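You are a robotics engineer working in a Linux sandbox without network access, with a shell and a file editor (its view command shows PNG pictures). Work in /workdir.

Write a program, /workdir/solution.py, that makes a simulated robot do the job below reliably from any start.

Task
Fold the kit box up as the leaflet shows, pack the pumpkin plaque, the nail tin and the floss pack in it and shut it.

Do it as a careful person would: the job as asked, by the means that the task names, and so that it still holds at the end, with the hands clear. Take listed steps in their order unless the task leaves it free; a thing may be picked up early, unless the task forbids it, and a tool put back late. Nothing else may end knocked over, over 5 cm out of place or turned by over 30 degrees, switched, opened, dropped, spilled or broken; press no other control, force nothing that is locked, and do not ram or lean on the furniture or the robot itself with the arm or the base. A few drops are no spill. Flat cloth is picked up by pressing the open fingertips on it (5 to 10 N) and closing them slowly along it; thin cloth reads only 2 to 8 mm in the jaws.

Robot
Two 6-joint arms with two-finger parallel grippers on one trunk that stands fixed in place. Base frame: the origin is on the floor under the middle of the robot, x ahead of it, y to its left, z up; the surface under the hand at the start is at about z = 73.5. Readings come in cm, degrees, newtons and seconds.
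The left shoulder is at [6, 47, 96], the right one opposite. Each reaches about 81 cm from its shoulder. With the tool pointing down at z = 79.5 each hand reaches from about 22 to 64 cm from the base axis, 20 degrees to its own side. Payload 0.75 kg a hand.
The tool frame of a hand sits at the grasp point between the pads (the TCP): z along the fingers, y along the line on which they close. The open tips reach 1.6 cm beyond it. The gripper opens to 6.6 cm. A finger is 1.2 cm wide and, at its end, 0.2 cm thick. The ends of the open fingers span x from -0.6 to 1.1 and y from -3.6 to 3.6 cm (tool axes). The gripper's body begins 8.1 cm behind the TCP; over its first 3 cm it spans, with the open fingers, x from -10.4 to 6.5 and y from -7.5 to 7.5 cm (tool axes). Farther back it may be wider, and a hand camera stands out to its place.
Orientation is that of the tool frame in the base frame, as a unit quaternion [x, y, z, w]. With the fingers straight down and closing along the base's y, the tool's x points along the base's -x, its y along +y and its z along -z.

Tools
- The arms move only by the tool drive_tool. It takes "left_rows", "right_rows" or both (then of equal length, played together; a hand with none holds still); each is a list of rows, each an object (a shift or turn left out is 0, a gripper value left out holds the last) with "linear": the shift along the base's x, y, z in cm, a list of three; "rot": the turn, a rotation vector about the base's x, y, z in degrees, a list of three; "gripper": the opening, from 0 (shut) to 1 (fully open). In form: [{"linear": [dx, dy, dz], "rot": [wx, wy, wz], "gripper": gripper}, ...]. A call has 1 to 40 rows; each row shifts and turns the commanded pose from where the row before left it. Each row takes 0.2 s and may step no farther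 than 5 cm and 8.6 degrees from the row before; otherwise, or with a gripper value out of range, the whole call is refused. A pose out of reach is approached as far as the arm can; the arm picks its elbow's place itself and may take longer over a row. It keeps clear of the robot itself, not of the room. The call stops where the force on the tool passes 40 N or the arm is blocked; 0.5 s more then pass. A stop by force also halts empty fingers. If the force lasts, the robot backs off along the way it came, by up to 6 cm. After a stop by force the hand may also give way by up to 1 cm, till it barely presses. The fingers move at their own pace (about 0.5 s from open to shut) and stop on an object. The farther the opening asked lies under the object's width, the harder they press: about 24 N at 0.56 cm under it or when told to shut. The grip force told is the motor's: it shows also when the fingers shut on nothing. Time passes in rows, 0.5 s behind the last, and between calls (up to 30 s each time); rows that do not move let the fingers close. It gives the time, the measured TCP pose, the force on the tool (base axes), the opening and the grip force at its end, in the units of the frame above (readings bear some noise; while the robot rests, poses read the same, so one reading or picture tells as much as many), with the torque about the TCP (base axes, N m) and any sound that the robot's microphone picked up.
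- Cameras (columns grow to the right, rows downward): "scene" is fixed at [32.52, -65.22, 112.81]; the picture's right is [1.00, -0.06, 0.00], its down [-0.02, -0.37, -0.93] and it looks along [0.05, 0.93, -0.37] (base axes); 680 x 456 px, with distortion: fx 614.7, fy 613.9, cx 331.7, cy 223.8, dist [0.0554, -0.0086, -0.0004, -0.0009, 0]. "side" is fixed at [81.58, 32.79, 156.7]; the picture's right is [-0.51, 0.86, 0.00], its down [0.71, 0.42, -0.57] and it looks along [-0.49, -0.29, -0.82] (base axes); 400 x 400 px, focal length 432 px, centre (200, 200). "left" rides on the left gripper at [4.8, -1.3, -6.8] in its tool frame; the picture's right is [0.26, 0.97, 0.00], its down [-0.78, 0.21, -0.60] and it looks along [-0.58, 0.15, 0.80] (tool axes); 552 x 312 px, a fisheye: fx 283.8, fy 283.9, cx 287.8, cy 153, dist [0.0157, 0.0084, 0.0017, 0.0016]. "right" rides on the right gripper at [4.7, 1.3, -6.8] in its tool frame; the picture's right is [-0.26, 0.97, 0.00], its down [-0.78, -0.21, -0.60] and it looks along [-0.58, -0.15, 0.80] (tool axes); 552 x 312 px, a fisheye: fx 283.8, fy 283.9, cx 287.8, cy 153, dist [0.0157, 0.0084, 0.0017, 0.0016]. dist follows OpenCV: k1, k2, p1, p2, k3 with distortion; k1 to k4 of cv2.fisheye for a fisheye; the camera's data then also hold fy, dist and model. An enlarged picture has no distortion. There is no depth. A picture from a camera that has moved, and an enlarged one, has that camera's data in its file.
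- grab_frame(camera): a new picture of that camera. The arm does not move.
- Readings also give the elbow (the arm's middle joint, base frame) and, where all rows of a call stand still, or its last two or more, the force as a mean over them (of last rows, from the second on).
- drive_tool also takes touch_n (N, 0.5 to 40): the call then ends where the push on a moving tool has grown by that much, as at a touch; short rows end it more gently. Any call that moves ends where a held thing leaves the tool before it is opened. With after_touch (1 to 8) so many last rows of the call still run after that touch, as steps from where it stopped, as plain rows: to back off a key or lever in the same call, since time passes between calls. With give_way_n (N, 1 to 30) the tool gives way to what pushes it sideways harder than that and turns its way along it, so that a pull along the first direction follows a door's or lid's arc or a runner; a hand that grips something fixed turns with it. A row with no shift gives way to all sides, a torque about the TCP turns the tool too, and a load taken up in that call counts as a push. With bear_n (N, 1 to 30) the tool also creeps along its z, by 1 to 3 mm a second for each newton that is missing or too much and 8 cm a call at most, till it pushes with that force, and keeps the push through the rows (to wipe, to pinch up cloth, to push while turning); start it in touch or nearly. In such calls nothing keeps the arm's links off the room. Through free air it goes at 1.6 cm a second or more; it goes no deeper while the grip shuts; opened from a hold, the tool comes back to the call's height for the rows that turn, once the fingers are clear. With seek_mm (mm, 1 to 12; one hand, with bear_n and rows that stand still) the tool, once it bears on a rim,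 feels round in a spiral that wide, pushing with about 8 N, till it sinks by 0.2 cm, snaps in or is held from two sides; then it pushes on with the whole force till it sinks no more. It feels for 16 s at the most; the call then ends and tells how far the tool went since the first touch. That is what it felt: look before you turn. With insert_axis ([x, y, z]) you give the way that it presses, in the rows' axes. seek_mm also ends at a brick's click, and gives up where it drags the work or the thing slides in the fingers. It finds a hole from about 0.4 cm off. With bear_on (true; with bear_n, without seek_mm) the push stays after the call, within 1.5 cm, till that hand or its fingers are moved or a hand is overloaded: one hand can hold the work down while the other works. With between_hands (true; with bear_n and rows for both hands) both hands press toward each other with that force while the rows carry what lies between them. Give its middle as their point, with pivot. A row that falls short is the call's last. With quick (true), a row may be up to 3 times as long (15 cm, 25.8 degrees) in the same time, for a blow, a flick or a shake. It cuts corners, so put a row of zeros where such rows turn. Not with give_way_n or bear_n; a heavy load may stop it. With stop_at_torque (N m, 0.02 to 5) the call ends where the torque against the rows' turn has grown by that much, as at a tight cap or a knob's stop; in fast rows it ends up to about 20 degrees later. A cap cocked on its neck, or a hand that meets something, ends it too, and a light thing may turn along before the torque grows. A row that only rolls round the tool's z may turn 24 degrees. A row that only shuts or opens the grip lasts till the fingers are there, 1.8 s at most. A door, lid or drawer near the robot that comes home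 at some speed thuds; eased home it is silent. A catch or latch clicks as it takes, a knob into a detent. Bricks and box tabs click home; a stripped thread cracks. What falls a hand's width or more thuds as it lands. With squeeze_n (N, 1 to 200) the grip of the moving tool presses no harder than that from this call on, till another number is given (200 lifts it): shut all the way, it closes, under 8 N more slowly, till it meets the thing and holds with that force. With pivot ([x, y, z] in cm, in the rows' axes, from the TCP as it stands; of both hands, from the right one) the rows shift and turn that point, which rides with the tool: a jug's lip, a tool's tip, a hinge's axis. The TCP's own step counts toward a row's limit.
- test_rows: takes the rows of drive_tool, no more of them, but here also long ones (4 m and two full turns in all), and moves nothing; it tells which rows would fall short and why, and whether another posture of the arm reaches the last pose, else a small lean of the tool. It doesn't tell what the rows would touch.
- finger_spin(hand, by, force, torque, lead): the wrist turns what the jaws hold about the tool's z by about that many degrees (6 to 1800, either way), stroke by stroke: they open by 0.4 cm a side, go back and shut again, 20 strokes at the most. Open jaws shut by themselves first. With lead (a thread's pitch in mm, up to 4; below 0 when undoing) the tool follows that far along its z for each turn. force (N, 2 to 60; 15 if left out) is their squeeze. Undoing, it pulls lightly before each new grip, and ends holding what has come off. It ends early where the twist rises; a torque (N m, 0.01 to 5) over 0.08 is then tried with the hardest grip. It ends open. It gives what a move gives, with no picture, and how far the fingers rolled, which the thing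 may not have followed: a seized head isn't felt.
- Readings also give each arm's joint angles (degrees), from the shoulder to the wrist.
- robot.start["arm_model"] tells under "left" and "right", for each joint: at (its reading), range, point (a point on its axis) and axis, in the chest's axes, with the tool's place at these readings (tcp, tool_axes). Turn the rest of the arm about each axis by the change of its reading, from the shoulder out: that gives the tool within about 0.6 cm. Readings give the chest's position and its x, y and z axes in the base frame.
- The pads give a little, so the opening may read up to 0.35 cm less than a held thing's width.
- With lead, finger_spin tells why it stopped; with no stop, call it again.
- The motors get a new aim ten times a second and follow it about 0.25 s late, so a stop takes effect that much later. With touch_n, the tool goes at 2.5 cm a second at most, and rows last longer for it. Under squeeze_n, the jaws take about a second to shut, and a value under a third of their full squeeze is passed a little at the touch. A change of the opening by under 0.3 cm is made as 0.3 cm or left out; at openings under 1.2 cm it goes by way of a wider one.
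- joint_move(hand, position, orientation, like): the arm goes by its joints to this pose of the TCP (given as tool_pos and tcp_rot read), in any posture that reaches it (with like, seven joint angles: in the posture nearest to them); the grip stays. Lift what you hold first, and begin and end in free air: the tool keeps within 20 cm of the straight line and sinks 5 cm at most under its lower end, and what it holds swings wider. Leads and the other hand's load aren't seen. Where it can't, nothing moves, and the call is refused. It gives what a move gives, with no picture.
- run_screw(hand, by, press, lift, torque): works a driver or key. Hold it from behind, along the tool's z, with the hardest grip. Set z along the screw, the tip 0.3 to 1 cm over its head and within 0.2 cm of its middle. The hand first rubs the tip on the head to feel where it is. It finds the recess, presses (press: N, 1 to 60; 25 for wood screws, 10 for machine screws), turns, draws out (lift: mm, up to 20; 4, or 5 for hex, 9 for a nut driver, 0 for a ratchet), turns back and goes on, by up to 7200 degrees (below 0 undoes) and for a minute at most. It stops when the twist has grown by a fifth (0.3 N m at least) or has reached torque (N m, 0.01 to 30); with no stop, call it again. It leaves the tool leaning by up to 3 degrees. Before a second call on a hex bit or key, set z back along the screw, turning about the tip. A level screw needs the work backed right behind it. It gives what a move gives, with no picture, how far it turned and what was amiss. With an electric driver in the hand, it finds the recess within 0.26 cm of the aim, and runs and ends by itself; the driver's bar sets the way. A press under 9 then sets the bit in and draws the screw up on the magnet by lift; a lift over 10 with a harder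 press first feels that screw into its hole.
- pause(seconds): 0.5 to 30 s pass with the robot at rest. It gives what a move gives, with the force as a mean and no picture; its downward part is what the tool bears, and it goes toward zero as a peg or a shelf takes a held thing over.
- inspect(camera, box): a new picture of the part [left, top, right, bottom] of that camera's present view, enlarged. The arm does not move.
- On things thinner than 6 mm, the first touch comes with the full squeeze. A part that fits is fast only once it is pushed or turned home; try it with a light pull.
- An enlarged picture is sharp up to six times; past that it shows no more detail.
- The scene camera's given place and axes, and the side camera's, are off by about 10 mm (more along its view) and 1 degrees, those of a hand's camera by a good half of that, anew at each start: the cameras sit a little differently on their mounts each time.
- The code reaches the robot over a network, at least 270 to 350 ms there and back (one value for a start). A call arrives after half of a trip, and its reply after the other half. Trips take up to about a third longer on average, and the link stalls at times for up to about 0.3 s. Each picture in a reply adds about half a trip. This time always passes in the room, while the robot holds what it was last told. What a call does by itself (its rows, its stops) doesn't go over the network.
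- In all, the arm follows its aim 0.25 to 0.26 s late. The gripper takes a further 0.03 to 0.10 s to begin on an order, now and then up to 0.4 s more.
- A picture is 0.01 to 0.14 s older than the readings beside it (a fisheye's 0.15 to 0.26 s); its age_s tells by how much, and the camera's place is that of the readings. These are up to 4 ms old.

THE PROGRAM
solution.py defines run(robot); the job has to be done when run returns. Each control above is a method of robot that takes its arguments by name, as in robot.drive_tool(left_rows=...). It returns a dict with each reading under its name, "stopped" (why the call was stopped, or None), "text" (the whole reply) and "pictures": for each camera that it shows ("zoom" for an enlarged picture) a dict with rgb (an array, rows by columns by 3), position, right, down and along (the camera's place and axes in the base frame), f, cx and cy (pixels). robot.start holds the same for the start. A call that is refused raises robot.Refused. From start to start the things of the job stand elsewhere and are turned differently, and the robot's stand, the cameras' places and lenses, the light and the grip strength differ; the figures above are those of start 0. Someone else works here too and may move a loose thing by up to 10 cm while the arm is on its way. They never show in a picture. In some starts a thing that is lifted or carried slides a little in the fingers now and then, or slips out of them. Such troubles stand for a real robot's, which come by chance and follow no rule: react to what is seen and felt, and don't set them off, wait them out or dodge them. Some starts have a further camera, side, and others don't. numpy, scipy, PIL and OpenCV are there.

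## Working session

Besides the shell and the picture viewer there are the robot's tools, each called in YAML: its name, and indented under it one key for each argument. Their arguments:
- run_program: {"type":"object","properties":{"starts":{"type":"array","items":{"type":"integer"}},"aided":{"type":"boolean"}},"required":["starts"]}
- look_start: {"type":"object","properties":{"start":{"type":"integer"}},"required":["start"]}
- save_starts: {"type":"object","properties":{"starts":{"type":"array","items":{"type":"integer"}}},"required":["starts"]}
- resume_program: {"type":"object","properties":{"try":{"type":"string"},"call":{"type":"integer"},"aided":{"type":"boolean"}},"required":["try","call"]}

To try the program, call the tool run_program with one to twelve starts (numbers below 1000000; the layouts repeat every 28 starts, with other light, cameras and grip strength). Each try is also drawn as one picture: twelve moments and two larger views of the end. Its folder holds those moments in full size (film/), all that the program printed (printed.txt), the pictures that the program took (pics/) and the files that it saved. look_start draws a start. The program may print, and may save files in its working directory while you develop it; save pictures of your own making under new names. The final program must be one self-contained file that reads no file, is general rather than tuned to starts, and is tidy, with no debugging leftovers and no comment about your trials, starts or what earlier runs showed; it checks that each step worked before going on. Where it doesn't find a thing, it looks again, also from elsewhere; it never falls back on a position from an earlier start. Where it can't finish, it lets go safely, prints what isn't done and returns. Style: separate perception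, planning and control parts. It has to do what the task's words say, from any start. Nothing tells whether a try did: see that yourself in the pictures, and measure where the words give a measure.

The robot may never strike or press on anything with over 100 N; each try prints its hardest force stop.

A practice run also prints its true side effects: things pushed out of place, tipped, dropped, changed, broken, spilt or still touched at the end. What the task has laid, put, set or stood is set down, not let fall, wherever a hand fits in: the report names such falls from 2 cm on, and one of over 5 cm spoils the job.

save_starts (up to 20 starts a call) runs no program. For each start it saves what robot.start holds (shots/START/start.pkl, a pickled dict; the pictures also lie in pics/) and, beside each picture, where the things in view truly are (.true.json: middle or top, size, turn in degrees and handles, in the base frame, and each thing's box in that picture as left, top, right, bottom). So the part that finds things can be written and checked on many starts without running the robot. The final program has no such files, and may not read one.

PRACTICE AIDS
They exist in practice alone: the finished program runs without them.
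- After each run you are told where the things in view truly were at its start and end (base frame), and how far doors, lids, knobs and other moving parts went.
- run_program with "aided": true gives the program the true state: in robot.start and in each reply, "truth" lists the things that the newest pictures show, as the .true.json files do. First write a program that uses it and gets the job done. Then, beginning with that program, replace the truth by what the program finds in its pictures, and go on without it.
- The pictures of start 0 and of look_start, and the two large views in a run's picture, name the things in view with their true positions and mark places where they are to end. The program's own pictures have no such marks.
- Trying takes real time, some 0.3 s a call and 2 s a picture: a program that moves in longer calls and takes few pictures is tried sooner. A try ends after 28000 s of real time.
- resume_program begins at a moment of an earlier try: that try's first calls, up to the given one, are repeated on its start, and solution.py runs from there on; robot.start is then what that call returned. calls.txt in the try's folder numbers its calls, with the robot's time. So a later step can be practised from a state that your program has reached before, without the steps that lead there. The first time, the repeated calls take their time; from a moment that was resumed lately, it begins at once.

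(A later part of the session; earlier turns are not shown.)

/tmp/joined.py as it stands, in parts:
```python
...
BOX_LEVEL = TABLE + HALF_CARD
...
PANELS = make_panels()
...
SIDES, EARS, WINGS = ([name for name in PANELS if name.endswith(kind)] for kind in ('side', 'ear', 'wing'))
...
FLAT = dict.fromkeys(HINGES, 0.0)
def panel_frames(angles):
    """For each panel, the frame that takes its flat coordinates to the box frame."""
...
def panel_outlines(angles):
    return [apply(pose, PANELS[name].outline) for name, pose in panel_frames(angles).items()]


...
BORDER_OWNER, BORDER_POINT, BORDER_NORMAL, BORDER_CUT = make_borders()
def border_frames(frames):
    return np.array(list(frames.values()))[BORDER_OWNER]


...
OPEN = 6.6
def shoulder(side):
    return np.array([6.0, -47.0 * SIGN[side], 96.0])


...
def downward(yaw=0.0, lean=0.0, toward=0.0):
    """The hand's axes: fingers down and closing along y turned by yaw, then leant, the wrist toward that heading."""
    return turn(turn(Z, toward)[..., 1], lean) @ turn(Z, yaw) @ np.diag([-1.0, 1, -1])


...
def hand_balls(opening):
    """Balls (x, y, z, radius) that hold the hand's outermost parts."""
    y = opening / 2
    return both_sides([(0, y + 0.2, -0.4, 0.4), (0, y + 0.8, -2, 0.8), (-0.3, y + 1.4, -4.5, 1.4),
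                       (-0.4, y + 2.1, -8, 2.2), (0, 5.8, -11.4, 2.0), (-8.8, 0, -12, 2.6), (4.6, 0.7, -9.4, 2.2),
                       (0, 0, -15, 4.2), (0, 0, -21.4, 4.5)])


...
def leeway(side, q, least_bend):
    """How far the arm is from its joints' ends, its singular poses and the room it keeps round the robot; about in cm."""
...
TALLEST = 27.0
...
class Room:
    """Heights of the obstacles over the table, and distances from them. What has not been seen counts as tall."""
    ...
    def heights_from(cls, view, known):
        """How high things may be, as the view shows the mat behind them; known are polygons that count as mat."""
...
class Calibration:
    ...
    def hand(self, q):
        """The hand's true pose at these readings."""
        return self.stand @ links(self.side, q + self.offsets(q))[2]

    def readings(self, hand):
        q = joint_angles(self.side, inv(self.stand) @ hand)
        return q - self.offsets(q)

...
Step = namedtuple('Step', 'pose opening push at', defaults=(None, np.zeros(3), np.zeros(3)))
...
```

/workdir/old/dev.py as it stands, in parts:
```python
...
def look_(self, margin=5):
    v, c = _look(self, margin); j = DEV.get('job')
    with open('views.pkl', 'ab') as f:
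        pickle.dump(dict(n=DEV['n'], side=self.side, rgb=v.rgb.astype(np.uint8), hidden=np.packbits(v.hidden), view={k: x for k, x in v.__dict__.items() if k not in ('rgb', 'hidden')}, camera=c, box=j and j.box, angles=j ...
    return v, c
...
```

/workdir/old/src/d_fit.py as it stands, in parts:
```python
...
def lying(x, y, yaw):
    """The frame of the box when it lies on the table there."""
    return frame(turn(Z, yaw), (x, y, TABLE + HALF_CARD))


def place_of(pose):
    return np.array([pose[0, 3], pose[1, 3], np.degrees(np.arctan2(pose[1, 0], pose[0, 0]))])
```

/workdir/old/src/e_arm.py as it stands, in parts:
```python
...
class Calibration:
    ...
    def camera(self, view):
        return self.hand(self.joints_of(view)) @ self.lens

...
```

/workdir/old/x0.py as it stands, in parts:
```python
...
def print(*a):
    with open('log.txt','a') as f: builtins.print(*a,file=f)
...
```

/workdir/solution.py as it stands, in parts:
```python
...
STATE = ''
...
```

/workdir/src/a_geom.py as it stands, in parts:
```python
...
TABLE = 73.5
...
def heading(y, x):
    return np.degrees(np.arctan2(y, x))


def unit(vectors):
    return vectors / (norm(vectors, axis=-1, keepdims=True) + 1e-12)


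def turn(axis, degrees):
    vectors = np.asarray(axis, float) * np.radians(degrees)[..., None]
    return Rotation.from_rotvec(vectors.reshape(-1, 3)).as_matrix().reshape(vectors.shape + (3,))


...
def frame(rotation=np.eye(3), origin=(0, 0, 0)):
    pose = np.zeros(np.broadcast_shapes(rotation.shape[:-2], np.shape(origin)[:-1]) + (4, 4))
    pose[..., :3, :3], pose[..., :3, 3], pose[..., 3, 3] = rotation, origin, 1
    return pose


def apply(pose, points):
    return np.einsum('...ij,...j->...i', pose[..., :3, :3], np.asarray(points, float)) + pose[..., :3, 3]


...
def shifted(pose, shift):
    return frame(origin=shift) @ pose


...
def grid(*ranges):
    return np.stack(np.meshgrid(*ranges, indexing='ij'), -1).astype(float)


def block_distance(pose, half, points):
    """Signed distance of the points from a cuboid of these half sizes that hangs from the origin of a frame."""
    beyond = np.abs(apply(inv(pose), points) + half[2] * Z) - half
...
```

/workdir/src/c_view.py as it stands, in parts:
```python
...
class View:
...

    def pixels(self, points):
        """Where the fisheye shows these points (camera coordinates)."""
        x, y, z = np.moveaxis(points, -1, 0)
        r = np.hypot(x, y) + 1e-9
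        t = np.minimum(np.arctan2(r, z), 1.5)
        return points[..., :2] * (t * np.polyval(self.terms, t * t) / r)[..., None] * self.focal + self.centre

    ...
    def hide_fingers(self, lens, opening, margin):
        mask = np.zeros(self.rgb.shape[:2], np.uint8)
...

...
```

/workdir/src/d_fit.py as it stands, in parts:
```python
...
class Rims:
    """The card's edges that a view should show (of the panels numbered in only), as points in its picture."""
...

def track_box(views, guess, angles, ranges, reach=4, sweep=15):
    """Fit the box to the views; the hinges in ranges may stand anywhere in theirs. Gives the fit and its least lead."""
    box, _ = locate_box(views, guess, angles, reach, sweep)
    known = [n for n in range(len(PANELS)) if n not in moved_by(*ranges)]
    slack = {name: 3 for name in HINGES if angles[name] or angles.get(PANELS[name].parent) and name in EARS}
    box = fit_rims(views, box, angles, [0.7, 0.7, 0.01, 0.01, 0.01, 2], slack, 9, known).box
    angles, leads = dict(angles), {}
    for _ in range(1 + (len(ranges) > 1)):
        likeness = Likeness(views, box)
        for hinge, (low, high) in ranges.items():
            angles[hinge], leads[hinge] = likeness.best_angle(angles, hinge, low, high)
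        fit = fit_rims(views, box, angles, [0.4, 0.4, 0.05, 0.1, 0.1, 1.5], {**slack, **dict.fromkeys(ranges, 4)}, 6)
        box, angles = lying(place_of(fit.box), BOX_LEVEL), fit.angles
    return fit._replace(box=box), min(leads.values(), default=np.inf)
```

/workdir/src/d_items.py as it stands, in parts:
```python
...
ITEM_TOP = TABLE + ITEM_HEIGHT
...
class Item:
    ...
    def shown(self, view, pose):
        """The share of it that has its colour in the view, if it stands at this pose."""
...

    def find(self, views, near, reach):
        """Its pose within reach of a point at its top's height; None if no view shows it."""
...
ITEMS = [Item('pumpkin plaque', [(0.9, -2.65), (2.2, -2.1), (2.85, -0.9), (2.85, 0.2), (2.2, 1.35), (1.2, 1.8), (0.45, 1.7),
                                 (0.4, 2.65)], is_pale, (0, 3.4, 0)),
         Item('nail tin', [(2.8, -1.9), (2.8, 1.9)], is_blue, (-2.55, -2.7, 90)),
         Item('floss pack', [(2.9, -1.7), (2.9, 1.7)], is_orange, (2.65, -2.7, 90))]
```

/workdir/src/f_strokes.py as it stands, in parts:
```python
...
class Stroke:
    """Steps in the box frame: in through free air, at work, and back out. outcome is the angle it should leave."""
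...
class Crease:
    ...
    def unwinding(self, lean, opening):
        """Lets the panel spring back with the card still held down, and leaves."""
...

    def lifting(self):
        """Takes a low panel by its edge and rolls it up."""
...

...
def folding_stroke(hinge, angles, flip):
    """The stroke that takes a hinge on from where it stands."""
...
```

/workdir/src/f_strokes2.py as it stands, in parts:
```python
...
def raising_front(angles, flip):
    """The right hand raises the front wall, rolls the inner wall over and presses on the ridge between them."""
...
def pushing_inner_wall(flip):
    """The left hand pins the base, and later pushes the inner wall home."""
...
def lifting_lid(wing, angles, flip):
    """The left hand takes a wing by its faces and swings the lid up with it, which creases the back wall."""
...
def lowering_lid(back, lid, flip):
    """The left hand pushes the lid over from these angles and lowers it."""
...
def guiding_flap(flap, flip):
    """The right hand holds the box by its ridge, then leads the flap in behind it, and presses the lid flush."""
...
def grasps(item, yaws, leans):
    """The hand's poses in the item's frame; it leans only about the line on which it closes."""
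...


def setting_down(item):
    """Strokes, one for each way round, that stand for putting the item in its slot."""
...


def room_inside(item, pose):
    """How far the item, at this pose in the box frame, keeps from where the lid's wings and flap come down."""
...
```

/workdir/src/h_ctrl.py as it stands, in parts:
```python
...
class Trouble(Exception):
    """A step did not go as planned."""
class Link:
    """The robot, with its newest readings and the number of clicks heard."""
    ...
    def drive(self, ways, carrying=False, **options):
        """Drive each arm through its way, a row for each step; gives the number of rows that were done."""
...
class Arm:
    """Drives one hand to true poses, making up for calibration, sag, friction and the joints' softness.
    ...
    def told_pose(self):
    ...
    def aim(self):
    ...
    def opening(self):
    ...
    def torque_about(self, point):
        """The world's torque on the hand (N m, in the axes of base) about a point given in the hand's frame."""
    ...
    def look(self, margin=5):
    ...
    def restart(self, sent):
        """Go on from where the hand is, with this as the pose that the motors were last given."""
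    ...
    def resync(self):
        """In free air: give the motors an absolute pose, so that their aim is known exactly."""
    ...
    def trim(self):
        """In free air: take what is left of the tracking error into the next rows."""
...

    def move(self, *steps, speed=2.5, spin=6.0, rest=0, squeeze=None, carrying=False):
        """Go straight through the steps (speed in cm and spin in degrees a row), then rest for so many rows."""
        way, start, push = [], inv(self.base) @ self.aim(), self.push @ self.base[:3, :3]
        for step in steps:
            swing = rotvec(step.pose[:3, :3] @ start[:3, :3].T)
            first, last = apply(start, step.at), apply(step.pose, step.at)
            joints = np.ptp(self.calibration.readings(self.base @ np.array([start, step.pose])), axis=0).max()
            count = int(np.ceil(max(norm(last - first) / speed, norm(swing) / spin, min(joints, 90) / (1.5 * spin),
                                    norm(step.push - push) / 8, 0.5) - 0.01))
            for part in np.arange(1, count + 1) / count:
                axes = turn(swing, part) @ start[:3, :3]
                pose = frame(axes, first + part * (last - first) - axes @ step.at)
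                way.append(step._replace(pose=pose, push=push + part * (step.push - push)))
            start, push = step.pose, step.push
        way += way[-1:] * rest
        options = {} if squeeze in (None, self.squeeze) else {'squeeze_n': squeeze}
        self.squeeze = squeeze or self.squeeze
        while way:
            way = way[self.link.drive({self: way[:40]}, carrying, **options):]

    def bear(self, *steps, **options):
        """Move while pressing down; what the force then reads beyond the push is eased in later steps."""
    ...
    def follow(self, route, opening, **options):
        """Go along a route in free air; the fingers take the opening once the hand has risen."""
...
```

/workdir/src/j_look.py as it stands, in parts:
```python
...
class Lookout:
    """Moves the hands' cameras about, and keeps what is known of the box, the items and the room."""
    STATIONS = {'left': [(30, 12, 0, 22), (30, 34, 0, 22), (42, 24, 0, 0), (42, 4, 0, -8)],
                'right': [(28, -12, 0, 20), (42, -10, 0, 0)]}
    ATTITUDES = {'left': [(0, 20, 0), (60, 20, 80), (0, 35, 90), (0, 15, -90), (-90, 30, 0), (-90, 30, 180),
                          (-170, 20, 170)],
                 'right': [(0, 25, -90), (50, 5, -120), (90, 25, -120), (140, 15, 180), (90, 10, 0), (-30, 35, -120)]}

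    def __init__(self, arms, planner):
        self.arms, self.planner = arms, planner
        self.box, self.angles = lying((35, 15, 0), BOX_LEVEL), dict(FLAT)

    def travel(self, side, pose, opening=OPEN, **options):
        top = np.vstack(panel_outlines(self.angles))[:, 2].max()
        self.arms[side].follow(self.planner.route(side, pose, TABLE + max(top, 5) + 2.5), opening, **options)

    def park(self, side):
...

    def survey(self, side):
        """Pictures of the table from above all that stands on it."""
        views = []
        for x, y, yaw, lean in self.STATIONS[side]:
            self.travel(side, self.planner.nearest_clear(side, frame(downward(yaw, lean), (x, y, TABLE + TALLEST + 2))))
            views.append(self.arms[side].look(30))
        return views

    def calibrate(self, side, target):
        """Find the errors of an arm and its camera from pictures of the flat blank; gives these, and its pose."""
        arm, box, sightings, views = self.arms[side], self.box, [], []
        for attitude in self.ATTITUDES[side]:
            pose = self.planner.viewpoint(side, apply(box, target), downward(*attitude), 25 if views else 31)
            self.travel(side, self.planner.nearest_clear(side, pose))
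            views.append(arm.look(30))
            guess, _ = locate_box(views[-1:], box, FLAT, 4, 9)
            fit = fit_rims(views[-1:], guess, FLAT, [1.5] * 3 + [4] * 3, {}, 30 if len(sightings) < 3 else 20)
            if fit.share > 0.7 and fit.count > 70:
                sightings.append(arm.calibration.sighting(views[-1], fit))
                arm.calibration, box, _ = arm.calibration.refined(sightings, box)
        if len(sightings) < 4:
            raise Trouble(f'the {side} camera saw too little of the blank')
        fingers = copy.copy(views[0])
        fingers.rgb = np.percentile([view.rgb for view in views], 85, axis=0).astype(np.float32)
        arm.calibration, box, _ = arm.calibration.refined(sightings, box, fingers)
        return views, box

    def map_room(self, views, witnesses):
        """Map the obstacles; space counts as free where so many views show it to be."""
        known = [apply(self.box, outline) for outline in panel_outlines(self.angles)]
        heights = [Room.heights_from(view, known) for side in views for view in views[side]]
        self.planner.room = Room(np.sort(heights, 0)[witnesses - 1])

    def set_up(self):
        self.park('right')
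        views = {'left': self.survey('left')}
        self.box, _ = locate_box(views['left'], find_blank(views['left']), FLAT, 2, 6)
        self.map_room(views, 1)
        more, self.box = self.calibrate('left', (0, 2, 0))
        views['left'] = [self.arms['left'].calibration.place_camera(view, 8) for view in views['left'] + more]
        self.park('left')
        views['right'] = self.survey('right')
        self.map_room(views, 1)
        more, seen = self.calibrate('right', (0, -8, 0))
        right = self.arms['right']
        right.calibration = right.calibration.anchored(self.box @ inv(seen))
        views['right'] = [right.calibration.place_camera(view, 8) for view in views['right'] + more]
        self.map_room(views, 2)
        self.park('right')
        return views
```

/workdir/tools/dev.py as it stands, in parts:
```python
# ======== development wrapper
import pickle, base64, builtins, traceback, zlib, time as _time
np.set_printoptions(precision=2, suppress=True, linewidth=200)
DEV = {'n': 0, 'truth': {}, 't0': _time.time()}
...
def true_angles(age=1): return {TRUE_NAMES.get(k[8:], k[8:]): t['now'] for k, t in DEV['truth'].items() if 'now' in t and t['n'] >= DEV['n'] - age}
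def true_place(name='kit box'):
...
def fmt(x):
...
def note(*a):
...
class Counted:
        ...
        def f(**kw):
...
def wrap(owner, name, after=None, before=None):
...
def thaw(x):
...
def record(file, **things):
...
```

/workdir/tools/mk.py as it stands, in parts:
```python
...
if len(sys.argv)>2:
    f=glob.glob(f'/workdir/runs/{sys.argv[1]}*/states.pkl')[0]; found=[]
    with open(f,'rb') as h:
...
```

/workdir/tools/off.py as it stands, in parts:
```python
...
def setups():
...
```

```bash
cd /workdir && sed -i 's/is_pale, (0, 3.4, 0))/is_pale, (0, 3.3, 90))/' src/d_items.py && cat > src/g_plan.py <<'E'


# ---------------------------------------------------------------- routes, viewpoints and places
def lowest_point(poses):
    balls = hand_balls(OPEN)
    return (apply(poses[..., None, :, :], balls[:, :3])[..., 2] - balls[:, 3]).min(-1)


def cheapest_ways(start, toll):
    """On a grid with a toll for each cell: the cost of getting to each cell, and a function that gives the way."""
    moves = grid(*[(-1, 0, 1)] * 3)
    lengths, cost = norm(moves, axis=-1), np.full(toll.shape, 1e6)
    cost[start] = 0
    for _ in range(sum(toll.shape)):
        cost = np.minimum(cost, ndimage.grey_erosion(cost, structure=-lengths, mode='constant', cval=1e6) + toll)

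    def way_to(goal):
        way = [goal]
        while way[-1] != start:
            around = np.clip(way[-1] + moves.reshape(-1, 3).astype(int), 0, np.array(toll.shape) - 1)
            total = cost[tuple(around.T)] + np.where(np.all(around == way[-1], 1), np.inf, lengths.ravel())
            way.append(tuple(around[total.argmin()]))
        return way[::-1]

    return cost, way_to


class Planner:
    """Plans for the arms as they stand, among the room's obstacles and the items on the table."""
    PLACES = grid(np.arange(24, 49, 2), np.arange(0, 35, 2), np.arange(-40, 81, 10))
    SPOTS = grid(np.arange(24, 47, 2), np.arange(-12, 31, 2), np.arange(0, 360, 30)).reshape(-1, 3)
    ATTITUDES = np.array([downward(yaw) @ turn(Y, pitch) @ turn(X, roll)
                          for yaw in range(0, 360, 30) for pitch in (0, 20, 38) for roll in (-20, 0, 20)])

    def __init__(self, arms):
        self.arms, self.room, self.items = arms, Room(), {}

    def blocks(self, besides=None):
        return [(pose, item.half) for item, pose in self.items.items() if item is not besides]

    def distance(self, points, blocks=None):
        blocks = self.blocks() if blocks is None else blocks
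        return np.min([self.room.distance(points)] + [block_distance(*block, points) for block in blocks], 0)

    def margin(self, side, poses, opening=OPEN, least_bend=20, blocks=None):
        """The least room that an arm has to spare on the way through these poses (the last axis of poses)."""
        q, balls = self.arms[side].calibration.readings(poses), hand_balls(opening)
        clearance = self.distance(apply(poses[..., None, :, :], balls[:, :3]), blocks) - balls[:, 3]
        wraps = np.any(np.abs(np.diff(q, axis=-2)) > 180, (-1, -2))
        return np.minimum(leeway(side, q, least_bend), clearance.min(-1)).min(-1) - 20 * wraps

    def route(self, side, goal, floor):
        """Poses by which the hand rises over the floor's height, swings over by its joints and comes down."""
        calibration, routes = self.arms[side].calibration, []

        def joints_over(poses, height):
            q = calibration.readings(shifted(poses, np.maximum(height - lowest_point(poses), 0)[:, None] * Z))
            return q + np.maximum(25 - q[:, 2:3], 0) * (0, -0.5, 1, 0, -0.5, 0)

        for height in np.linspace(floor, max(floor, TABLE + TALLEST + 2), 4):
            ends = joints_over(np.array([self.arms[side].aim(), goal]), height)
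            way = calibration.hand(joints_over(calibration.hand(np.linspace(*ends, 11)), height))
            routes.append((min(self.margin(side, way[1:-1], least_bend=0), 0.5), -height, [*way, goal]))
        return max(routes, key=lambda route: route[:2])[2]

    # ------------------------------------------------------------ where to look from
    def viewpoint(self, side, target, axes, distance):
        """The hand's poses with these axes from which its camera sees the target so far away, clear of the fingers."""
        ahead = apply(self.arms[side].calibration.lens, distance * unit(np.array([0, -0.15, 1])))
        return frame(axes, target - axes @ ahead)

    def nearest_clear(self, side, pose):
        """This pose, drawn toward the free air in front of the shoulder as far as is needed."""
        free = np.array([31, -30 * SIGN[side], TABLE + TALLEST + 3])
        poses = shifted(pose, np.linspace(0, 1, 30)[:, None] * (free - pose[:3, 3]))
        return poses[np.minimum(self.margin(side, poses[:, None], least_bend=10), 1).argmax()]

    def outlook(self, side, target, distance, floor, taken, doubt):
        """A pose to look at the target from, apart from the views taken; doubt rates a view that might be had."""
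        arm = self.arms[side]
        poses = np.vstack([self.viewpoint(side, target, self.ATTITUDES, distance + more) for more in (0, 7)])
        cameras = poses @ arm.calibration.lens
        lacks = [0.5 - self.margin(side, poses[:, None], least_bend=12), floor - lowest_point(poses)]
        lacks += [1 - norm((cameras - view.camera)[:, :3, 3], axis=1) / 14 for view in taken]
        cost = 30 * np.maximum(lacks, 0).sum(0) + np.abs(arm.calibration.readings(poses) - arm.q).max(1) / 150
        cost[len(self.ATTITUDES):] += 1
        return poses[min(np.argsort(cost)[:45], key=lambda n: cost[n] + doubt(arm.view.seen_from(cameras[n])))]

    # ------------------------------------------------------------ where to have the box
    def margins(self, side, strokes, boxes):
        return np.array([self.margin(side, boxes[..., None, :, :] @ stroke.poses(), stroke.opening) for stroke in strokes])

    def best(self, side, strokes, box):
        return strokes[self.margins(side, strokes, box).argmax()]

    def clearance(self, boxes, states):
        """The room round the box at these poses, with its hinges in any of the states."""
        points = np.vstack([apply(border_frames(panel_frames(angles)), BORDER_POINT)[::5] for angles in states])
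        return self.distance(apply(boxes[..., None, :, :], points)).min(-1)

    def fitness(self, boxes, needs, states):
        """The margin that all needs leave at these poses; a need is a side and the strokes that it may choose from."""
        margins = [self.margins(side, strokes, boxes).max(0) for side, strokes in needs]
        return np.min(margins + [self.clearance(boxes, states) + 1], 0)

    def sliding(self, box, states, needs, spot):
        """The stroke (base frame) by which the left hand, pressing on a spot, slides the box to a fit place.

        Also gives that place's pose and fitness.
        """
        boxes, plans = lying(self.PLACES, BOX_LEVEL), []
        fitness, tight = self.fitness(boxes, needs, states), np.maximum(1.5 - self.clearance(boxes, states[:1]), 0)
        start = np.unravel_index(norm((self.PLACES - place_of(box)) / (2, 2, 10), axis=-1).argmin(), fitness.shape)
        for yaw in (0, 90, 180, 270):
            grip = frame(downward(yaw), (*spot, FLOOR))
            short = np.maximum(0.5 - self.margin('left', (boxes @ grip)[..., None, :, :]), 0)
            cost, way_to = cheapest_ways(start, 10 * tight ** 2 + 40 * short)
            first = min(self.margin('left', (box @ grip)[None]), 0.5)
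            merit = np.minimum(fitness, 3) + 0.1 * np.minimum(fitness, 6) - 0.06 * cost + 3 * first
            goal = np.unravel_index(merit.argmax(), merit.shape)
            plans.append((merit[goal], grip, way_to(goal)))
        _, grip, way = max(plans, key=lambda plan: plan[0])
        poses = [box @ grip] + [boxes[cell] @ grip for cell in way[1:] or way]
        work = [Step(poses[0], OPEN, -14 * Z)] + [
            Step(after, OPEN, 14 * (0.3 * unit((after - before)[:3, 3]) - Z)) for before, after in zip(poses, poses[1:])]
        entry = [Step(shifted(poses[0], height * Z), OPEN) for height in (ABOVE, HOVER)]
        back = [Step(shifted(poses[-1], height * Z), OPEN) for height in (0, ABOVE)]
        return Stroke('slide', entry, work, back), boxes[way[-1]], fitness[way[-1]]

    # ------------------------------------------------------------ how to get an item to its slot
    def haul(self, item, box):
        """The item's next move: into its slot if a hand can do that, else to a spot from which one can."""
        source, blocks = self.items[item], self.blocks(item)
        around = blocks + [(box @ frame(origin=(0, 11.9, 5.4)), np.array([8.0, 19.9, 5.4]))]
        inside = room_inside(item, inv(box) @ source) > -2

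        def room(side, grasp, poses, blocks):
            hands = np.stack([shifted(poses, ABOVE * Z), poses], -3) @ grasp.pose
            return np.minimum(self.margin(side, hands, grasp.width + 1.2, blocks=blocks), 2.5)

        def onward(poses, blocks):
            return [Haul(np.minimum(room(side, grasp, poses, blocks), room(side, grasp, goal, [])), side, grasp, goal)
                    for side in SIGN for grasp in grasps(item, (0, 180), [0])
                    for goal in box @ item.slot @ frame(turn(Z, [0, 180]))]

        direct = max(onward(source, blocks if inside else around), key=lambda haul: haul.margin)
        if direct.margin > 0.2 or inside:
            return direct
        spots = lying(self.SPOTS, ITEM_TOP)
        free = self.distance(apply(spots[:, None], item.top - Z), around).min(1)
        worth = np.minimum(np.max([haul.margin for haul in onward(spots, around)], 0), free - 1)
        worth -= 0.01 * norm((spots - source)[:, :3, 3], axis=1)
        takes = [(room(side, grasp, source, around) - 0.02 * heading(abs(grasp.pose[0, 2]) + abs(grasp.pose[1, 2]), 1)
                  - 0.3 * (grasp.width > 2 * item.half[1]), side, grasp)
                 for side in SIGN for grasp in grasps(item, (0, 90, 180, 270), (0, -15, 15, -28, 28, -40, 40))]
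        relays = []
        for margin, side, grasp in sorted(takes, key=lambda take: -take[0])[:4]:
            margins = np.minimum(worth, room(side, grasp, spots, around))
            relays.append(Haul(min(margin, margins.max()), side, grasp, spots[margins.argmax()]))
        return max([direct] + relays, key=lambda haul: haul.margin)
E
python3 - <<'E'
s=open('/workdir/src/c_view.py').read()
s=s.replace('''    def pixels(self, points):''','''    def seen_from(self, camera):
        """A view that stands for the same camera at another pose."""
        view = copy.copy(self)
        view.camera, view.hidden = camera, self.fingers
        return view

    def pixels(self, points):''')
open('/workdir/src/c_view.py','w').write(s)
s=open('/workdir/src/d_fit.py').read()
s+='''

def doubt_left(views, box, angles, hinges):
    """How ill the views would tell the box's place and the hinges' angles; about 1 for each that they tell fairly."""
    fair = np.r_[0.06, 0.06, 0.25, np.ones(len(hinges))]
    information = np.eye(len(fair)) / 100
    for view in views:
        rims = Rims(view, box, angles)
        jacobian = np.delete(rims.jacobian(hinges), [2, 3, 4], 1) * fair * np.where(rims.backed, 0.15, 0.5)[:, None]
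        information += jacobian.T @ jacobian
    return np.sqrt(np.diag(inv(information))).sum()
'''
open('/workdir/src/d_fit.py','w').write(s)
s=open('/workdir/src/h_ctrl.py').read()
s=s.replace("def move(self, *steps, speed=2.5, spin=6.0, rest=0, squeeze=None, carrying=False):","def move(self, *steps, speed=2.5, spin=6.0, rest=0, squeeze=None, **options):")
s=s.replace('''        options = {} if squeeze in (None, self.squeeze) else {'squeeze_n': squeeze}
        self.squeeze = squeeze or self.squeeze
''','''        if squeeze not in (None, self.squeeze):
            self.squeeze = options['squeeze_n'] = squeeze
''')
s=s.replace("self.link.drive({self: way[:40]}, carrying, **options)","self.link.drive({self: way[:40]}, **options)")
open('/workdir/src/h_ctrl.py','w').write(s)
E
cat > src/i_crew.py <<'E'


# ---------------------------------------------------------------- strokes carried out
def land(arm, stroke):
    arm.move(*stroke.entry, rest=1, squeeze=200)
    arm.trim()
    first = stroke.work[0]
    arm.bear(first._replace(push=0 * Z), first._replace(push=first.push / 2), speed=0.6)


def catch_edge(arm, crease, lean, press):
    """Rock the hand till its outer finger just touches the table, and take the flat card's edge with it."""
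    def rock(by, tries, opening, force, done, rest=0):
        for n in range(1, tries + 1):
            arm.bear(crease.step(lean + n * by, opening, None, force), rest=rest)
            if done(arm.torque_about(crease.step(0, arm.opening()).at) @ crease.frame[:3, 1]):
                break
        return lean + n * by

    lean = rock(-0.6, 10, OPEN, 0.7 * press, lambda load: load > 0.4, rest=1) + 0.5
    lean = rock(0.3, 4, OPEN, press, lambda load: load < 0.2)
    arm.bear(crease.step(lean, 6.3, 5.2, press), rest=5, squeeze=4)
    lean = rock(-0.4, 6, 6.3, press, lambda load: load > 0.5) + 2.5
    arm.bear(crease.step(lean, 6.3, None, press), spin=1)
    arm.bear(crease.step(lean, 6.3, None, press), rest=3, squeeze=12)


def roll_up(arm, stroke):
    crease, press = stroke.tool, norm(stroke.work[0].push)
    if stroke.kind == 'scoop':
        catch_edge(arm, crease, -1.2, press)
    else:
        arm.bear(stroke.work[0])
        arm.bear(crease.step(0, 6.0, 5.2, press), rest=4, squeeze=12)
    for lean in (5, 14, 24, 35, 46) if stroke.kind == 'scoop' else (14, 30, 46):
        arm.bear(crease.step(lean, arm.opening(), arm.opening() - 0.7, press), spin=2.5)
    arm.move(*crease.unwinding(46, arm.opening()))


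def press_through(arm, stroke):
    pace = {'speed': 1.0, 'spin': 4.0} if stroke.kind == 'slide' else {}
    arm.bear(stroke.work[0])
    for n in range(1, len(stroke.work), 7):
        arm.bear(*stroke.work[n:n + 7], rest=1, **pace)
    arm.move(*stroke.back)


class Crew:
    """Both arms. floor is the height over which a hand is clear of the box."""

    def __init__(self, link, arms, planner):
        self.link, self.arms, self.planner = link, arms, planner
        self.floor, self.parked = TABLE + 7.5, set()

    def travel(self, side, pose, opening=OPEN, beside=False, **options):
        """Take a hand to a pose; the other one gets out of the way first unless it is to work beside it."""
        if not beside:
            self.park(*set(SIGN) - {side})
        self.parked.discard(side)
        self.arms[side].follow(self.planner.route(side, pose, self.floor), opening, **options)

    def park(self, side):
        if side not in self.parked:
            self.travel(side, frame(downward(), (27, -42 * SIGN[side], TABLE + TALLEST + 2)), beside=True)
            self.parked.add(side)

    def enter(self, side, stroke, base, beside=False):
        self.travel(side, base @ stroke.entry[0].pose, stroke.opening, beside)
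        self.arms[side].base = base
        return self.arms[side]

    def withdraw(self):
        """After a mishap: let go, back out along the fingers and find the arms' bearings again."""
        for side in set(SIGN) - self.parked:
            arm = self.arms[side]
            arm.base = np.eye(4)
            for way in (-arm.pose()[:3, 2], Z, Z):
                try:
                    arm.restart(arm.told_pose())
                    arm.move(Step(shifted(arm.aim(), 0.2 * way), OPEN if arm.opening() > 0.15 else None), rest=3)
                    arm.move(Step(shifted(arm.aim(), np.clip(self.floor - lowest_point(arm.aim()), 1, 9) * way)), rest=1)
                    arm.resync()
                    break
                except Trouble:
                    continue

    def perform(self, stroke, base):
        """A stroke of the left hand alone."""
        arm = self.enter('left', stroke, base)
        land(arm, stroke)
        (press_through if stroke.tool is None else roll_up)(arm, stroke)

    def lock_front(self, pushing, raising, boxes):
        """Gives whether the tabs were heard to click."""
        left = self.enter('left', pushing, boxes['left'])
        land(left, pushing)
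        left.bear(pushing.work[0])
        right = self.enter('right', raising, boxes['right'], beside=True)
        right.move(*raising.entry, rest=1, squeeze=200)
        right.trim()
        clicks = self.link.clicks
        right.move(*raising.work, speed=0.8, rest=1)
        left.move(*pushing.tool, pushing.work[1], rest=1)
        left.trim()
        for step in pushing.work[2:]:
            if self.link.clicks == clicks:
                left.move(step, speed=0.6, rest=1)
        left.move(*pushing.back[:2])
        for step in raising.tool:
            right.bear(step, rest=2)
        left.move(*pushing.back[2:])
        right.move(*raising.back)
        return self.link.clicks > clicks

    def shut_lid(self, lifting, lowering, guiding, boxes):
        """lifting is None if the lid stands up already."""
        right = self.enter('right', guiding, boxes['right'])
        right.trim()
        right.move(*guiding.work, speed=0.8, rest=1, squeeze=200)
        if lifting:
            left = self.enter('left', lifting, boxes['left'], beside=True)
            left.trim()
            left.move(*lifting.entry, rest=1)
            left.move(lifting.work[0], rest=4, squeeze=15)
            if left.opening() > 1:
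                raise Trouble('the wing was not grasped')
            left.move(*lifting.work, rest=1)
            left.move(*lifting.back)
        self.floor = TABLE + 24
        left = self.enter('left', lowering, boxes['left'], beside=True)
        left.move(*lowering.entry, rest=1, squeeze=200)
        left.trim()
        left.move(*lowering.tool.before, speed=1.0, rest=1)
        right.move(*guiding.tool.before[:4], speed=1.0, rest=1)
        right.move(*guiding.tool.before[4:], speed=0.6, rest=1)
        self.link.drive({left: lowering.tool.lowering, right: guiding.tool.lowering})
        right.move(*guiding.tool.after[:3], speed=1.0)
        left.move(*lowering.tool.after, speed=0.6, rest=1)
        right.move(*guiding.tool.after[3:], speed=0.6, rest=2)
        left.move(*lowering.back)
        right.move(*guiding.back)

    def carry(self, haul, source):
        """Take an item from its pose to the haul's goal; the hand is above it already."""
        arm, width = self.arms[haul.side], haul.grasp.width
        source, goal = source @ haul.grasp.pose, haul.goal @ haul.grasp.pose

        def holds():
            return arm.opening() > width - 1.3

        def lower(pose, opening=None):
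            arm.move(Step(shifted(pose, 2.2 * Z), opening), rest=1, speed=1.5)
            arm.trim()
            arm.move(Step(pose), speed=0.5, rest=1, touch_n=14)

        def set_down(pose):
            arm.follow(self.planner.route(haul.side, shifted(pose, 6.3 * Z), TABLE + 6.7), None, carrying=True)
            if not holds():
                raise Trouble('the item slipped out')
            lower(pose)
            arm.move(Step(pose, arm.opening() + 0.9), rest=3)
            arm.move(Step(shifted(pose, ABOVE * Z)), speed=1.5)

        lower(source, min(width + 1.8, OPEN))
        arm.move(Step(source, 0), rest=5, squeeze=10)
        if not holds():
            raise Trouble('the item was not grasped')
        try:
            set_down(goal)
        except Trouble:
            if holds() and lowest_point(arm.pose()) > TABLE + 1.8:
                set_down(source)
            raise
E
python3 - <<'E'
s=open('/workdir/src/j_look.py').read()
a=s.index("    def __init__(self, arms, planner):"); b=s.index("    def survey(self")
s=s[:a]+'''    HAUNTS = [(28, -14), (42, -16), (54, -6), (52, 10), (36, 2), (28, 14), (42, 26)]

    def __init__(self, crew):
        self.crew, self.arms, self.planner = crew, crew.arms, crew.planner
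        self.box, self.angles = lying((35, 15, 0), BOX_LEVEL), dict(FLAT)

    def believe(self, box, angles):
        self.box, self.angles = box, angles
        self.crew.floor = TABLE + max(np.vstack(panel_outlines(angles))[:, 2].max(), 5) + 2.5

    def look_from(self, side, pose, margin=5):
        self.crew.travel(side, pose)
        return self.arms[side].look(margin)

'''+s[b:]
s=s.replace("                          (-170, 20, 170)],\n                 'right': [(0, 25, -90), (50, 5, -120), (90, 25, -120), (140, 15, 180), (90, 10, 0), (-30, 35, -120)]}\n\n","                          (-170, 20, 170)],\n                 'right': [(0, 25, -90), (50, 5, -120), (90, 25, -120), (140, 15, 180), (90, 10, 0), (-30, 35, -120)]}\n")
a=s.index("        views = []\n        for x, y, yaw, lean"); b=s.index("    def calibrate(")
s=s[:a]+'''        poses = [frame(downward(yaw, lean), (x, y, TABLE + TALLEST + 2)) for x, y, yaw, lean in self.STATIONS[side]]
        return [self.look_from(side, self.planner.nearest_clear(side, pose), 30) for pose in poses]

'''+s[b:]
s=s.replace('''            self.travel(side, self.planner.nearest_clear(side, pose))
            views.append(arm.look(30))
''','''            views.append(self.look_from(side, self.planner.nearest_clear(side, pose), 30))
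''')
s=s.replace('''for outline in panel_outlines(self.angles)]
        heights''','''for outline in panel_outlines(self.angles)]
        known += [apply(pose, face) for item, pose in self.planner.items.items() for face in item.faces]
        heights''')
s=s.replace("        self.park('right')\n        views = {","        views = {").replace("        self.park('left')\n","")
a=s.index("        self.map_room(views, 2)")
s=s[:a]+'''        self.map_room(views, 2)
        for item in ITEMS:
            pose = item.find(views['left'] + views['right'], (40, 0, ITEM_TOP), 32)
            self.planner.items[item] = self.search(item, self.box) if pose is None else pose
        self.map_room(views, 2)

    def observe(self, ranges, side='left'):
        """Find the box's pose anew, and the angles of the hinges in ranges, which may stand anywhere in theirs."""
        views, hinges, found = [], list(ranges), False
        frames = panel_frames(self.angles)
        target = np.mean([apply(frames[name], PANELS[name].outline).mean(0) for name in hinges or ['base']], 0) * 0.6
        for attempt in range(4):
            lost = bool(views) and not found
            pose = self.planner.outlook(side, apply(self.box, target), 28 + 6 * lost, self.crew.floor, views,
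                                        lambda view: doubt_left(views + [view], self.box, self.angles, hinges))
            views.append(self.look_from(side, pose))
            fit, lead = track_box(views, self.box, self.angles, ranges, *((15, 45) if lost else (4, 15)))
            found = fit.share > 0.6 and fit.count > 50
            if found:
                self.believe(fit.box, fit.angles)
                if lead > 6 and doubt_left(views, self.box, self.angles, hinges) < 4 + 1.5 * len(hinges) or attempt > 1:
                    return
            elif lost:
                ranges = {**{name: (angle - 40, angle + 20) for name, angle in self.angles.items() if angle > 10}, **ranges}
        raise Trouble('the box is not as expected')

    def spot(self, item, near, taken=()):
        """Look for an item near a point, with the nearer hand; gives its pose or None, and the view."""
        side = min(SIGN, key=lambda side: norm(shoulder(side) - near) + 6 * SIGN[side])
        pose = self.planner.outlook(side, near, 26, self.crew.floor, taken, lambda view: 4 * view.camera[2, 2])
        view = self.look_from(side, pose)
        return item.find([view], near, 14), view

    def search(self, item, last):
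        """Look for an item where it was last, then all over the table."""
        haunts = sorted(([x, y, ITEM_TOP] for x, y in self.HAUNTS), key=lambda point: norm(point - last[:3, 3]))
        views = []
        for near in np.array([(*last[:2, 3], ITEM_TOP)] * 2 + haunts * 2):
            pose, view = self.spot(item, near, views)
            views.append(view)
            if pose is not None and (norm(pose[:3, 3] - near) < 6 or (pose := self.spot(item, pose[:3, 3])[0]) is not None):
                return pose
        raise Trouble(f'the {item.name} was not found')

    def confirm(self, item, haul):
        """Look at an item from above its grasp, and note its pose; gives whether the haul still fits it."""
        before = self.planner.items[item]
        view = self.look_from(haul.side, shifted(before @ haul.grasp.pose, ABOVE * Z))
        pose = item.find([view], before[:3, 3], 3)
        if pose is None:
            self.planner.items[item] = self.search(item, before)
            return False
        self.planner.items[item] = pose = pose @ frame(turn(Z, 180 * (pose[:3, 0] @ before[:3, 0] < 0)))
        return norm(place_of(inv(before) @ pose) / (1.5, 1.5, 15)) < 1
'''
open('/workdir/src/j_look.py','w').write(s)
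E
cat > src/k_job.py <<'E'


class Job:
    """The steps of the job. Each looks at what it has achieved, and is tried again until its aim is met."""

    def __init__(self, robot):
        link = Link(robot)
        self.arms = {side: Arm(link, side) for side in SIGN}
        self.planner = Planner(self.arms)
        self.crew = Crew(link, self.arms, self.planner)
        self.lookout = Lookout(self.crew)
        self.locked, self.packed, self.shut = False, [], False

    @property
    def angles(self):
        return self.lookout.angles

    def attempt(self, action, *arguments):
        """Gives the action's result, or None once the hands are clear again if it went wrong."""
        try:
            return action(*arguments)
        except Trouble:
            self.crew.withdraw()

    def observe(self, ranges, side='left'):
        try:
            self.lookout.observe(ranges, side)
        except Trouble:
            self.crew.withdraw()
            self.lookout.observe(ranges, side)

    def around(self, hinges, below, above):
        return {name: (self.angles[name] - below, self.angles[name] + above) for name in hinges}

    def make_room(self, needs, later=(), enough=0.7):
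        """Slide the box to where the hands can do what is needed, and its hinges can take the later states."""
        for _ in range(3):
            states = [self.angles] + [{**self.angles, **state} for state in later]
            fitness = self.planner.fitness(self.lookout.box, needs, states)
            if fitness > enough:
                return
            stroke, goal, better = self.planner.sliding(self.lookout.box, states, needs, (0, 20 if self.packed else 0))
            if better < fitness + 0.5:
                return
            self.attempt(self.crew.perform, stroke, np.eye(4))
            self.lookout.box = goal
            self.observe({})

    def choose(self, side, strokes):
        return self.planner.best(side, strokes, self.lookout.box)

    def sight_box(self, ranges):
        """The box's pose as each hand sees it."""
        self.observe({}, 'right')
        right = self.lookout.box
        self.observe(ranges)
        return {'left': self.lookout.box, 'right': right}

    def bend(self, hinge, wanted, least, tries=8):
        """Fold a hinge stroke by stroke till it stays at the wanted angle, or gains no more beyond the least one."""
        for _ in range(tries):
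            before = self.angles[hinge]
            if before >= wanted:
                return
            strokes = [folding_stroke(hinge, self.angles, flip) for flip in FLIPS]
            self.make_room([('left', strokes)])
            stroke = self.choose('left', strokes)
            self.attempt(self.crew.perform, stroke, self.lookout.box)
            ranges = self.around([PANELS[hinge].parent], 26, 10) if hinge in EARS else {}
            ranges[hinge] = (max(before - 16, -10), max(before, stroke.outcome) + 22)
            self.angles[hinge] = stroke.outcome
            self.observe(ranges)
            if least <= self.angles[hinge] < before + 2:
                return
        if self.angles[hinge] < least:
            raise Trouble(f'the {hinge} does not stay folded')

    def lock_front(self):
        needs = [('left', [pushing_inner_wall(flip) for flip in FLIPS]),
                 ('right', [raising_front(self.angles, flip) for flip in FLIPS])]
        self.make_room(needs, enough=1.2)
        boxes = self.sight_box({})
        clicked = self.attempt(self.crew.lock_front, *[self.choose(*need) for need in needs], boxes)
        if clicked:
            self.angles.update(front=90, top=90, inner=90, **dict.fromkeys(SIDES + EARS[::2], 90))
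            self.observe(self.around(['front'], 60, 4))
            self.locked = self.angles['front'] > 82
        if not self.locked:
            self.angles.update(front=50, top=20, inner=50)
            self.observe({'front': (0, 94), 'inner': (10, 120), **self.around(SIDES, 26, 6)})

    def fold_tray(self):
        for side in SIDES:
            self.bend(side, 80, 70)
        self.bend('inner', 26, 20)
        for _ in range(4):
            for ear in EARS:
                self.bend(PANELS[ear].parent, 66, 55, 3)
                self.bend(ear, 86, 78)
            for side in SIDES:
                self.bend(side, 83, 76, 3)
            self.lock_front()
            if self.locked:
                return
        raise Trouble('the front wall does not lock')

    def fold_lid(self):
        for wing in WINGS:
            self.bend(wing, 89, 82)
        self.bend('flap', 52, 44)

    def pack(self, item):
        for _ in range(8):
            pose = inv(self.lookout.box) @ self.planner.items[item]
            if room_inside(item, pose) > 0 and norm((pose - item.slot)[:2, 3]) < 0.9:
                self.packed.append(item)
                return
            self.make_room([('left', setting_down(item))])
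            self.attempt(self.haul, item)
        raise Trouble(f'the {item.name} does not get into the box')

    def haul(self, item):
        haul = self.planner.haul(item, self.lookout.box)
        if room_inside(item, inv(self.lookout.box) @ haul.goal) > -2:
            slot = inv(self.lookout.box) @ haul.goal
            self.observe({}, haul.side)
            haul = haul._replace(goal=self.lookout.box @ slot)
        if self.lookout.confirm(item, haul):
            self.attempt(self.crew.carry, haul, self.planner.items[item])
            self.planner.items[item] = self.lookout.search(item, haul.goal)

    def shut_lid(self):
        self.planner.items.clear()
        for _ in range(4):
            back, lid = self.angles['back'], self.angles['lid']
            needs = [('left', [lowering_lid(max(back, 44), lid, flip) for flip in FLIPS]),
                     ('right', [guiding_flap(self.angles['flap'], flip) for flip in FLIPS])]
            if back < 30:
                needs.append(('left', [lifting_lid(wing, self.angles, flip) for wing in WINGS for flip in FLIPS]))
                self.make_room(needs, [{'back': angle} for angle in (12, 25, 45, 90)], 1.0)
            boxes = self.sight_box({})
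            lowering, guiding, *lifting = [self.choose(*need) for need in needs]
            self.attempt(self.crew.shut_lid, lifting[0] if lifting else None, lowering, guiding, boxes)
            self.angles.update(back=90, lid=90)
            self.observe({'back': (0, 94), 'lid': (0, 98)})
            self.shut = abs(self.angles['back'] + self.angles['lid'] - 180) < 7
            if self.shut:
                return
        raise Trouble('the lid does not stay shut')

    def set_up(self):
        for arm in self.arms.values():
            arm.resync()
        self.lookout.set_up()

    def work(self):
        if not self.locked:
            self.fold_tray()
        self.fold_lid()
        for item in ITEMS:
            if item not in self.packed:
                self.pack(item)
        self.shut_lid()

    def left_undone(self):
        return (['folding the box'] * (not self.locked) + [f'packing the {item.name}' for item in ITEMS
                                                           if item not in self.packed] + ['shutting it'] * (not self.shut))


def run(robot):
    job = Job(robot)
    try:
        job.set_up()
        job.work()
    except Trouble as trouble:
        job.crew.withdraw()
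        print(f'Stopped: {trouble}. Not done: {", ".join(job.left_undone())}.')
    for side in SIGN:
        job.attempt(job.crew.park, side)
E
cat > tools/e.py <<'E'
# ---- logging
def T(h):
    t = true_angles(2); return round(t[h]) if h in t else '?'
def job_state(job):
    return dict(arms={s: {k: v for k, v in a.__dict__.items() if k not in ('link', 'view')} for s, a in job.arms.items()}, box=job.lookout.box, angles=dict(job.angles), room=job.planner.room,
                items={i.name: p for i, p in job.planner.items.items()}, floor=job.crew.floor, parked=set(job.crew.parked), locked=job.locked, packed=[i.name for i in job.packed], M=DEV.get('M'))
def restore(job, st):
    st = thaw(st); by = {i.name: i for i in ITEMS}; DEV['n'] = st['n']; DEV['M'] = st['M']; DEV['truth'] = st['truth']
    for s, a in job.arms.items(): a.__dict__.update(st['arms'][s]); a.view.hide_fingers(a.calibration.lens, OPEN, 5)
    job.lookout.box, job.lookout.angles, job.planner.room = st['box'], st['angles'], st['room']; job.planner.items = {by[k]: p for k, p in st['items'].items()}
    job.crew.floor, job.crew.parked, job.locked, job.packed = st['floor'], st['parked'], st['locked'], [by[k] for k in st['packed']]
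def save(job): record('states.pkl', **job_state(job))
def err(pose, name='kit box'):
    e = place_of(DEV['M'] @ pose) - true_place(name); e[2] = (e[2] + 90) % 180 - 90; return e
def after_setup(r, job):
    DEV['M'] = lying(true_place(), BOX_LEVEL) @ inv(job.lookout.box) if 'kit box' in DEV['truth'] else np.eye(4)
    note('SETUP', place_of(job.lookout.box), *[err(p, i.name) for i, p in job.planner.items.items()], f"{_time.time()-DEV['t0']:.0f}s")
def after_track(r, views, guess, angles, ranges, *a):
    DEV['fits'] = DEV.get('fits', []) + [f'{r[0].share:.2f}/{r[0].count}/{min(r[1], 99):.0f}']
    record('views.pkl', view=views[-1], nth=len(views), guess=guess, angles=dict(angles), ranges=ranges, args=a, M=DEV['M'], fit=r[0].angles)
def after_observe(r, look, ranges, side='left'):
    t = true_angles(1); off = [f'{short(h)}{look.angles[h]:.0f}/{t[h]:.0f}' for h in t if h not in ranges and abs(look.angles[h] - t[h]) > 6]
    note(DEV.pop('did', side), *[f'{short(h)}={look.angles[h]:.0f}/{T(h)}' for h in ranges], 'e', err(look.box), *DEV.pop('fits', []), *(['OFF'] + off if off else []))
def before_perform(crew, stroke, base):
    m = crew.planner.margins('left', [stroke], base)[0]; DEV['did'] = f"{stroke.kind}{len(stroke.work)} m{m:.1f}" + (f' {place_of(JOB.lookout.box).round()}' if stroke.kind == 'slide' else '')
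wrap(Job, 'set_up', after=after_setup); wrap(None, 'track_box', after=after_track); wrap(Lookout, 'observe', after=after_observe); wrap(Crew, 'perform', before=before_perform)
wrap(Planner, 'sliding', after=lambda r, p, box, states, needs, spot: note('place', place_of(r[1]), p.fitness(box, needs, states), '->', r[2]))
wrap(Planner, 'haul', after=lambda r, p, item, box: note('haul', item.name, r.side, r.margin, 'w', r.grasp.width, 'lean', np.degrees(np.arccos(-r.grasp.pose[2, 2])), place_of(p.items[item]), '->', place_of(r.goal)))
wrap(Item, 'find', after=lambda r, item, views, *a: 'M' in DEV and (record('finds.pkl', view=views[-1], name=item.name, args=a, M=DEV['M']), note('find', item.name, None if r is None else err(r, item.name), '' if r is None else item.shown(views[-1], r))))
wrap(Crew, 'withdraw', before=lambda c: note('WITHDRAW', repr(sys.exc_info()[1])[:150]))
wrap(Job, 'make_room', before=lambda job, *a, **k: save(job))
wrap(Planner, 'route', after=lambda r, p, side, *a: p.margin(side, np.array(r)[1:-1], least_bend=0) < -.5 and note('route', side, p.margin(side, np.array(r)[:, None], least_bend=0)))
def run(robot):
    global JOB
    job = JOB = Job(Counted(robot))
    try:
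        if STATE: restore(job, pickle.loads(zlib.decompress(base64.b64decode(STATE))))
        else: job.set_up()
        experiment(job); note('DONE', f"{_time.time()-DEV['t0']:.0f}s")
    except Exception as e:
        note('FAIL', repr(e)[:300], [(f.name, f.lineno) for f in traceback.extract_tb(e.__traceback__)][1:]); job.crew.withdraw()
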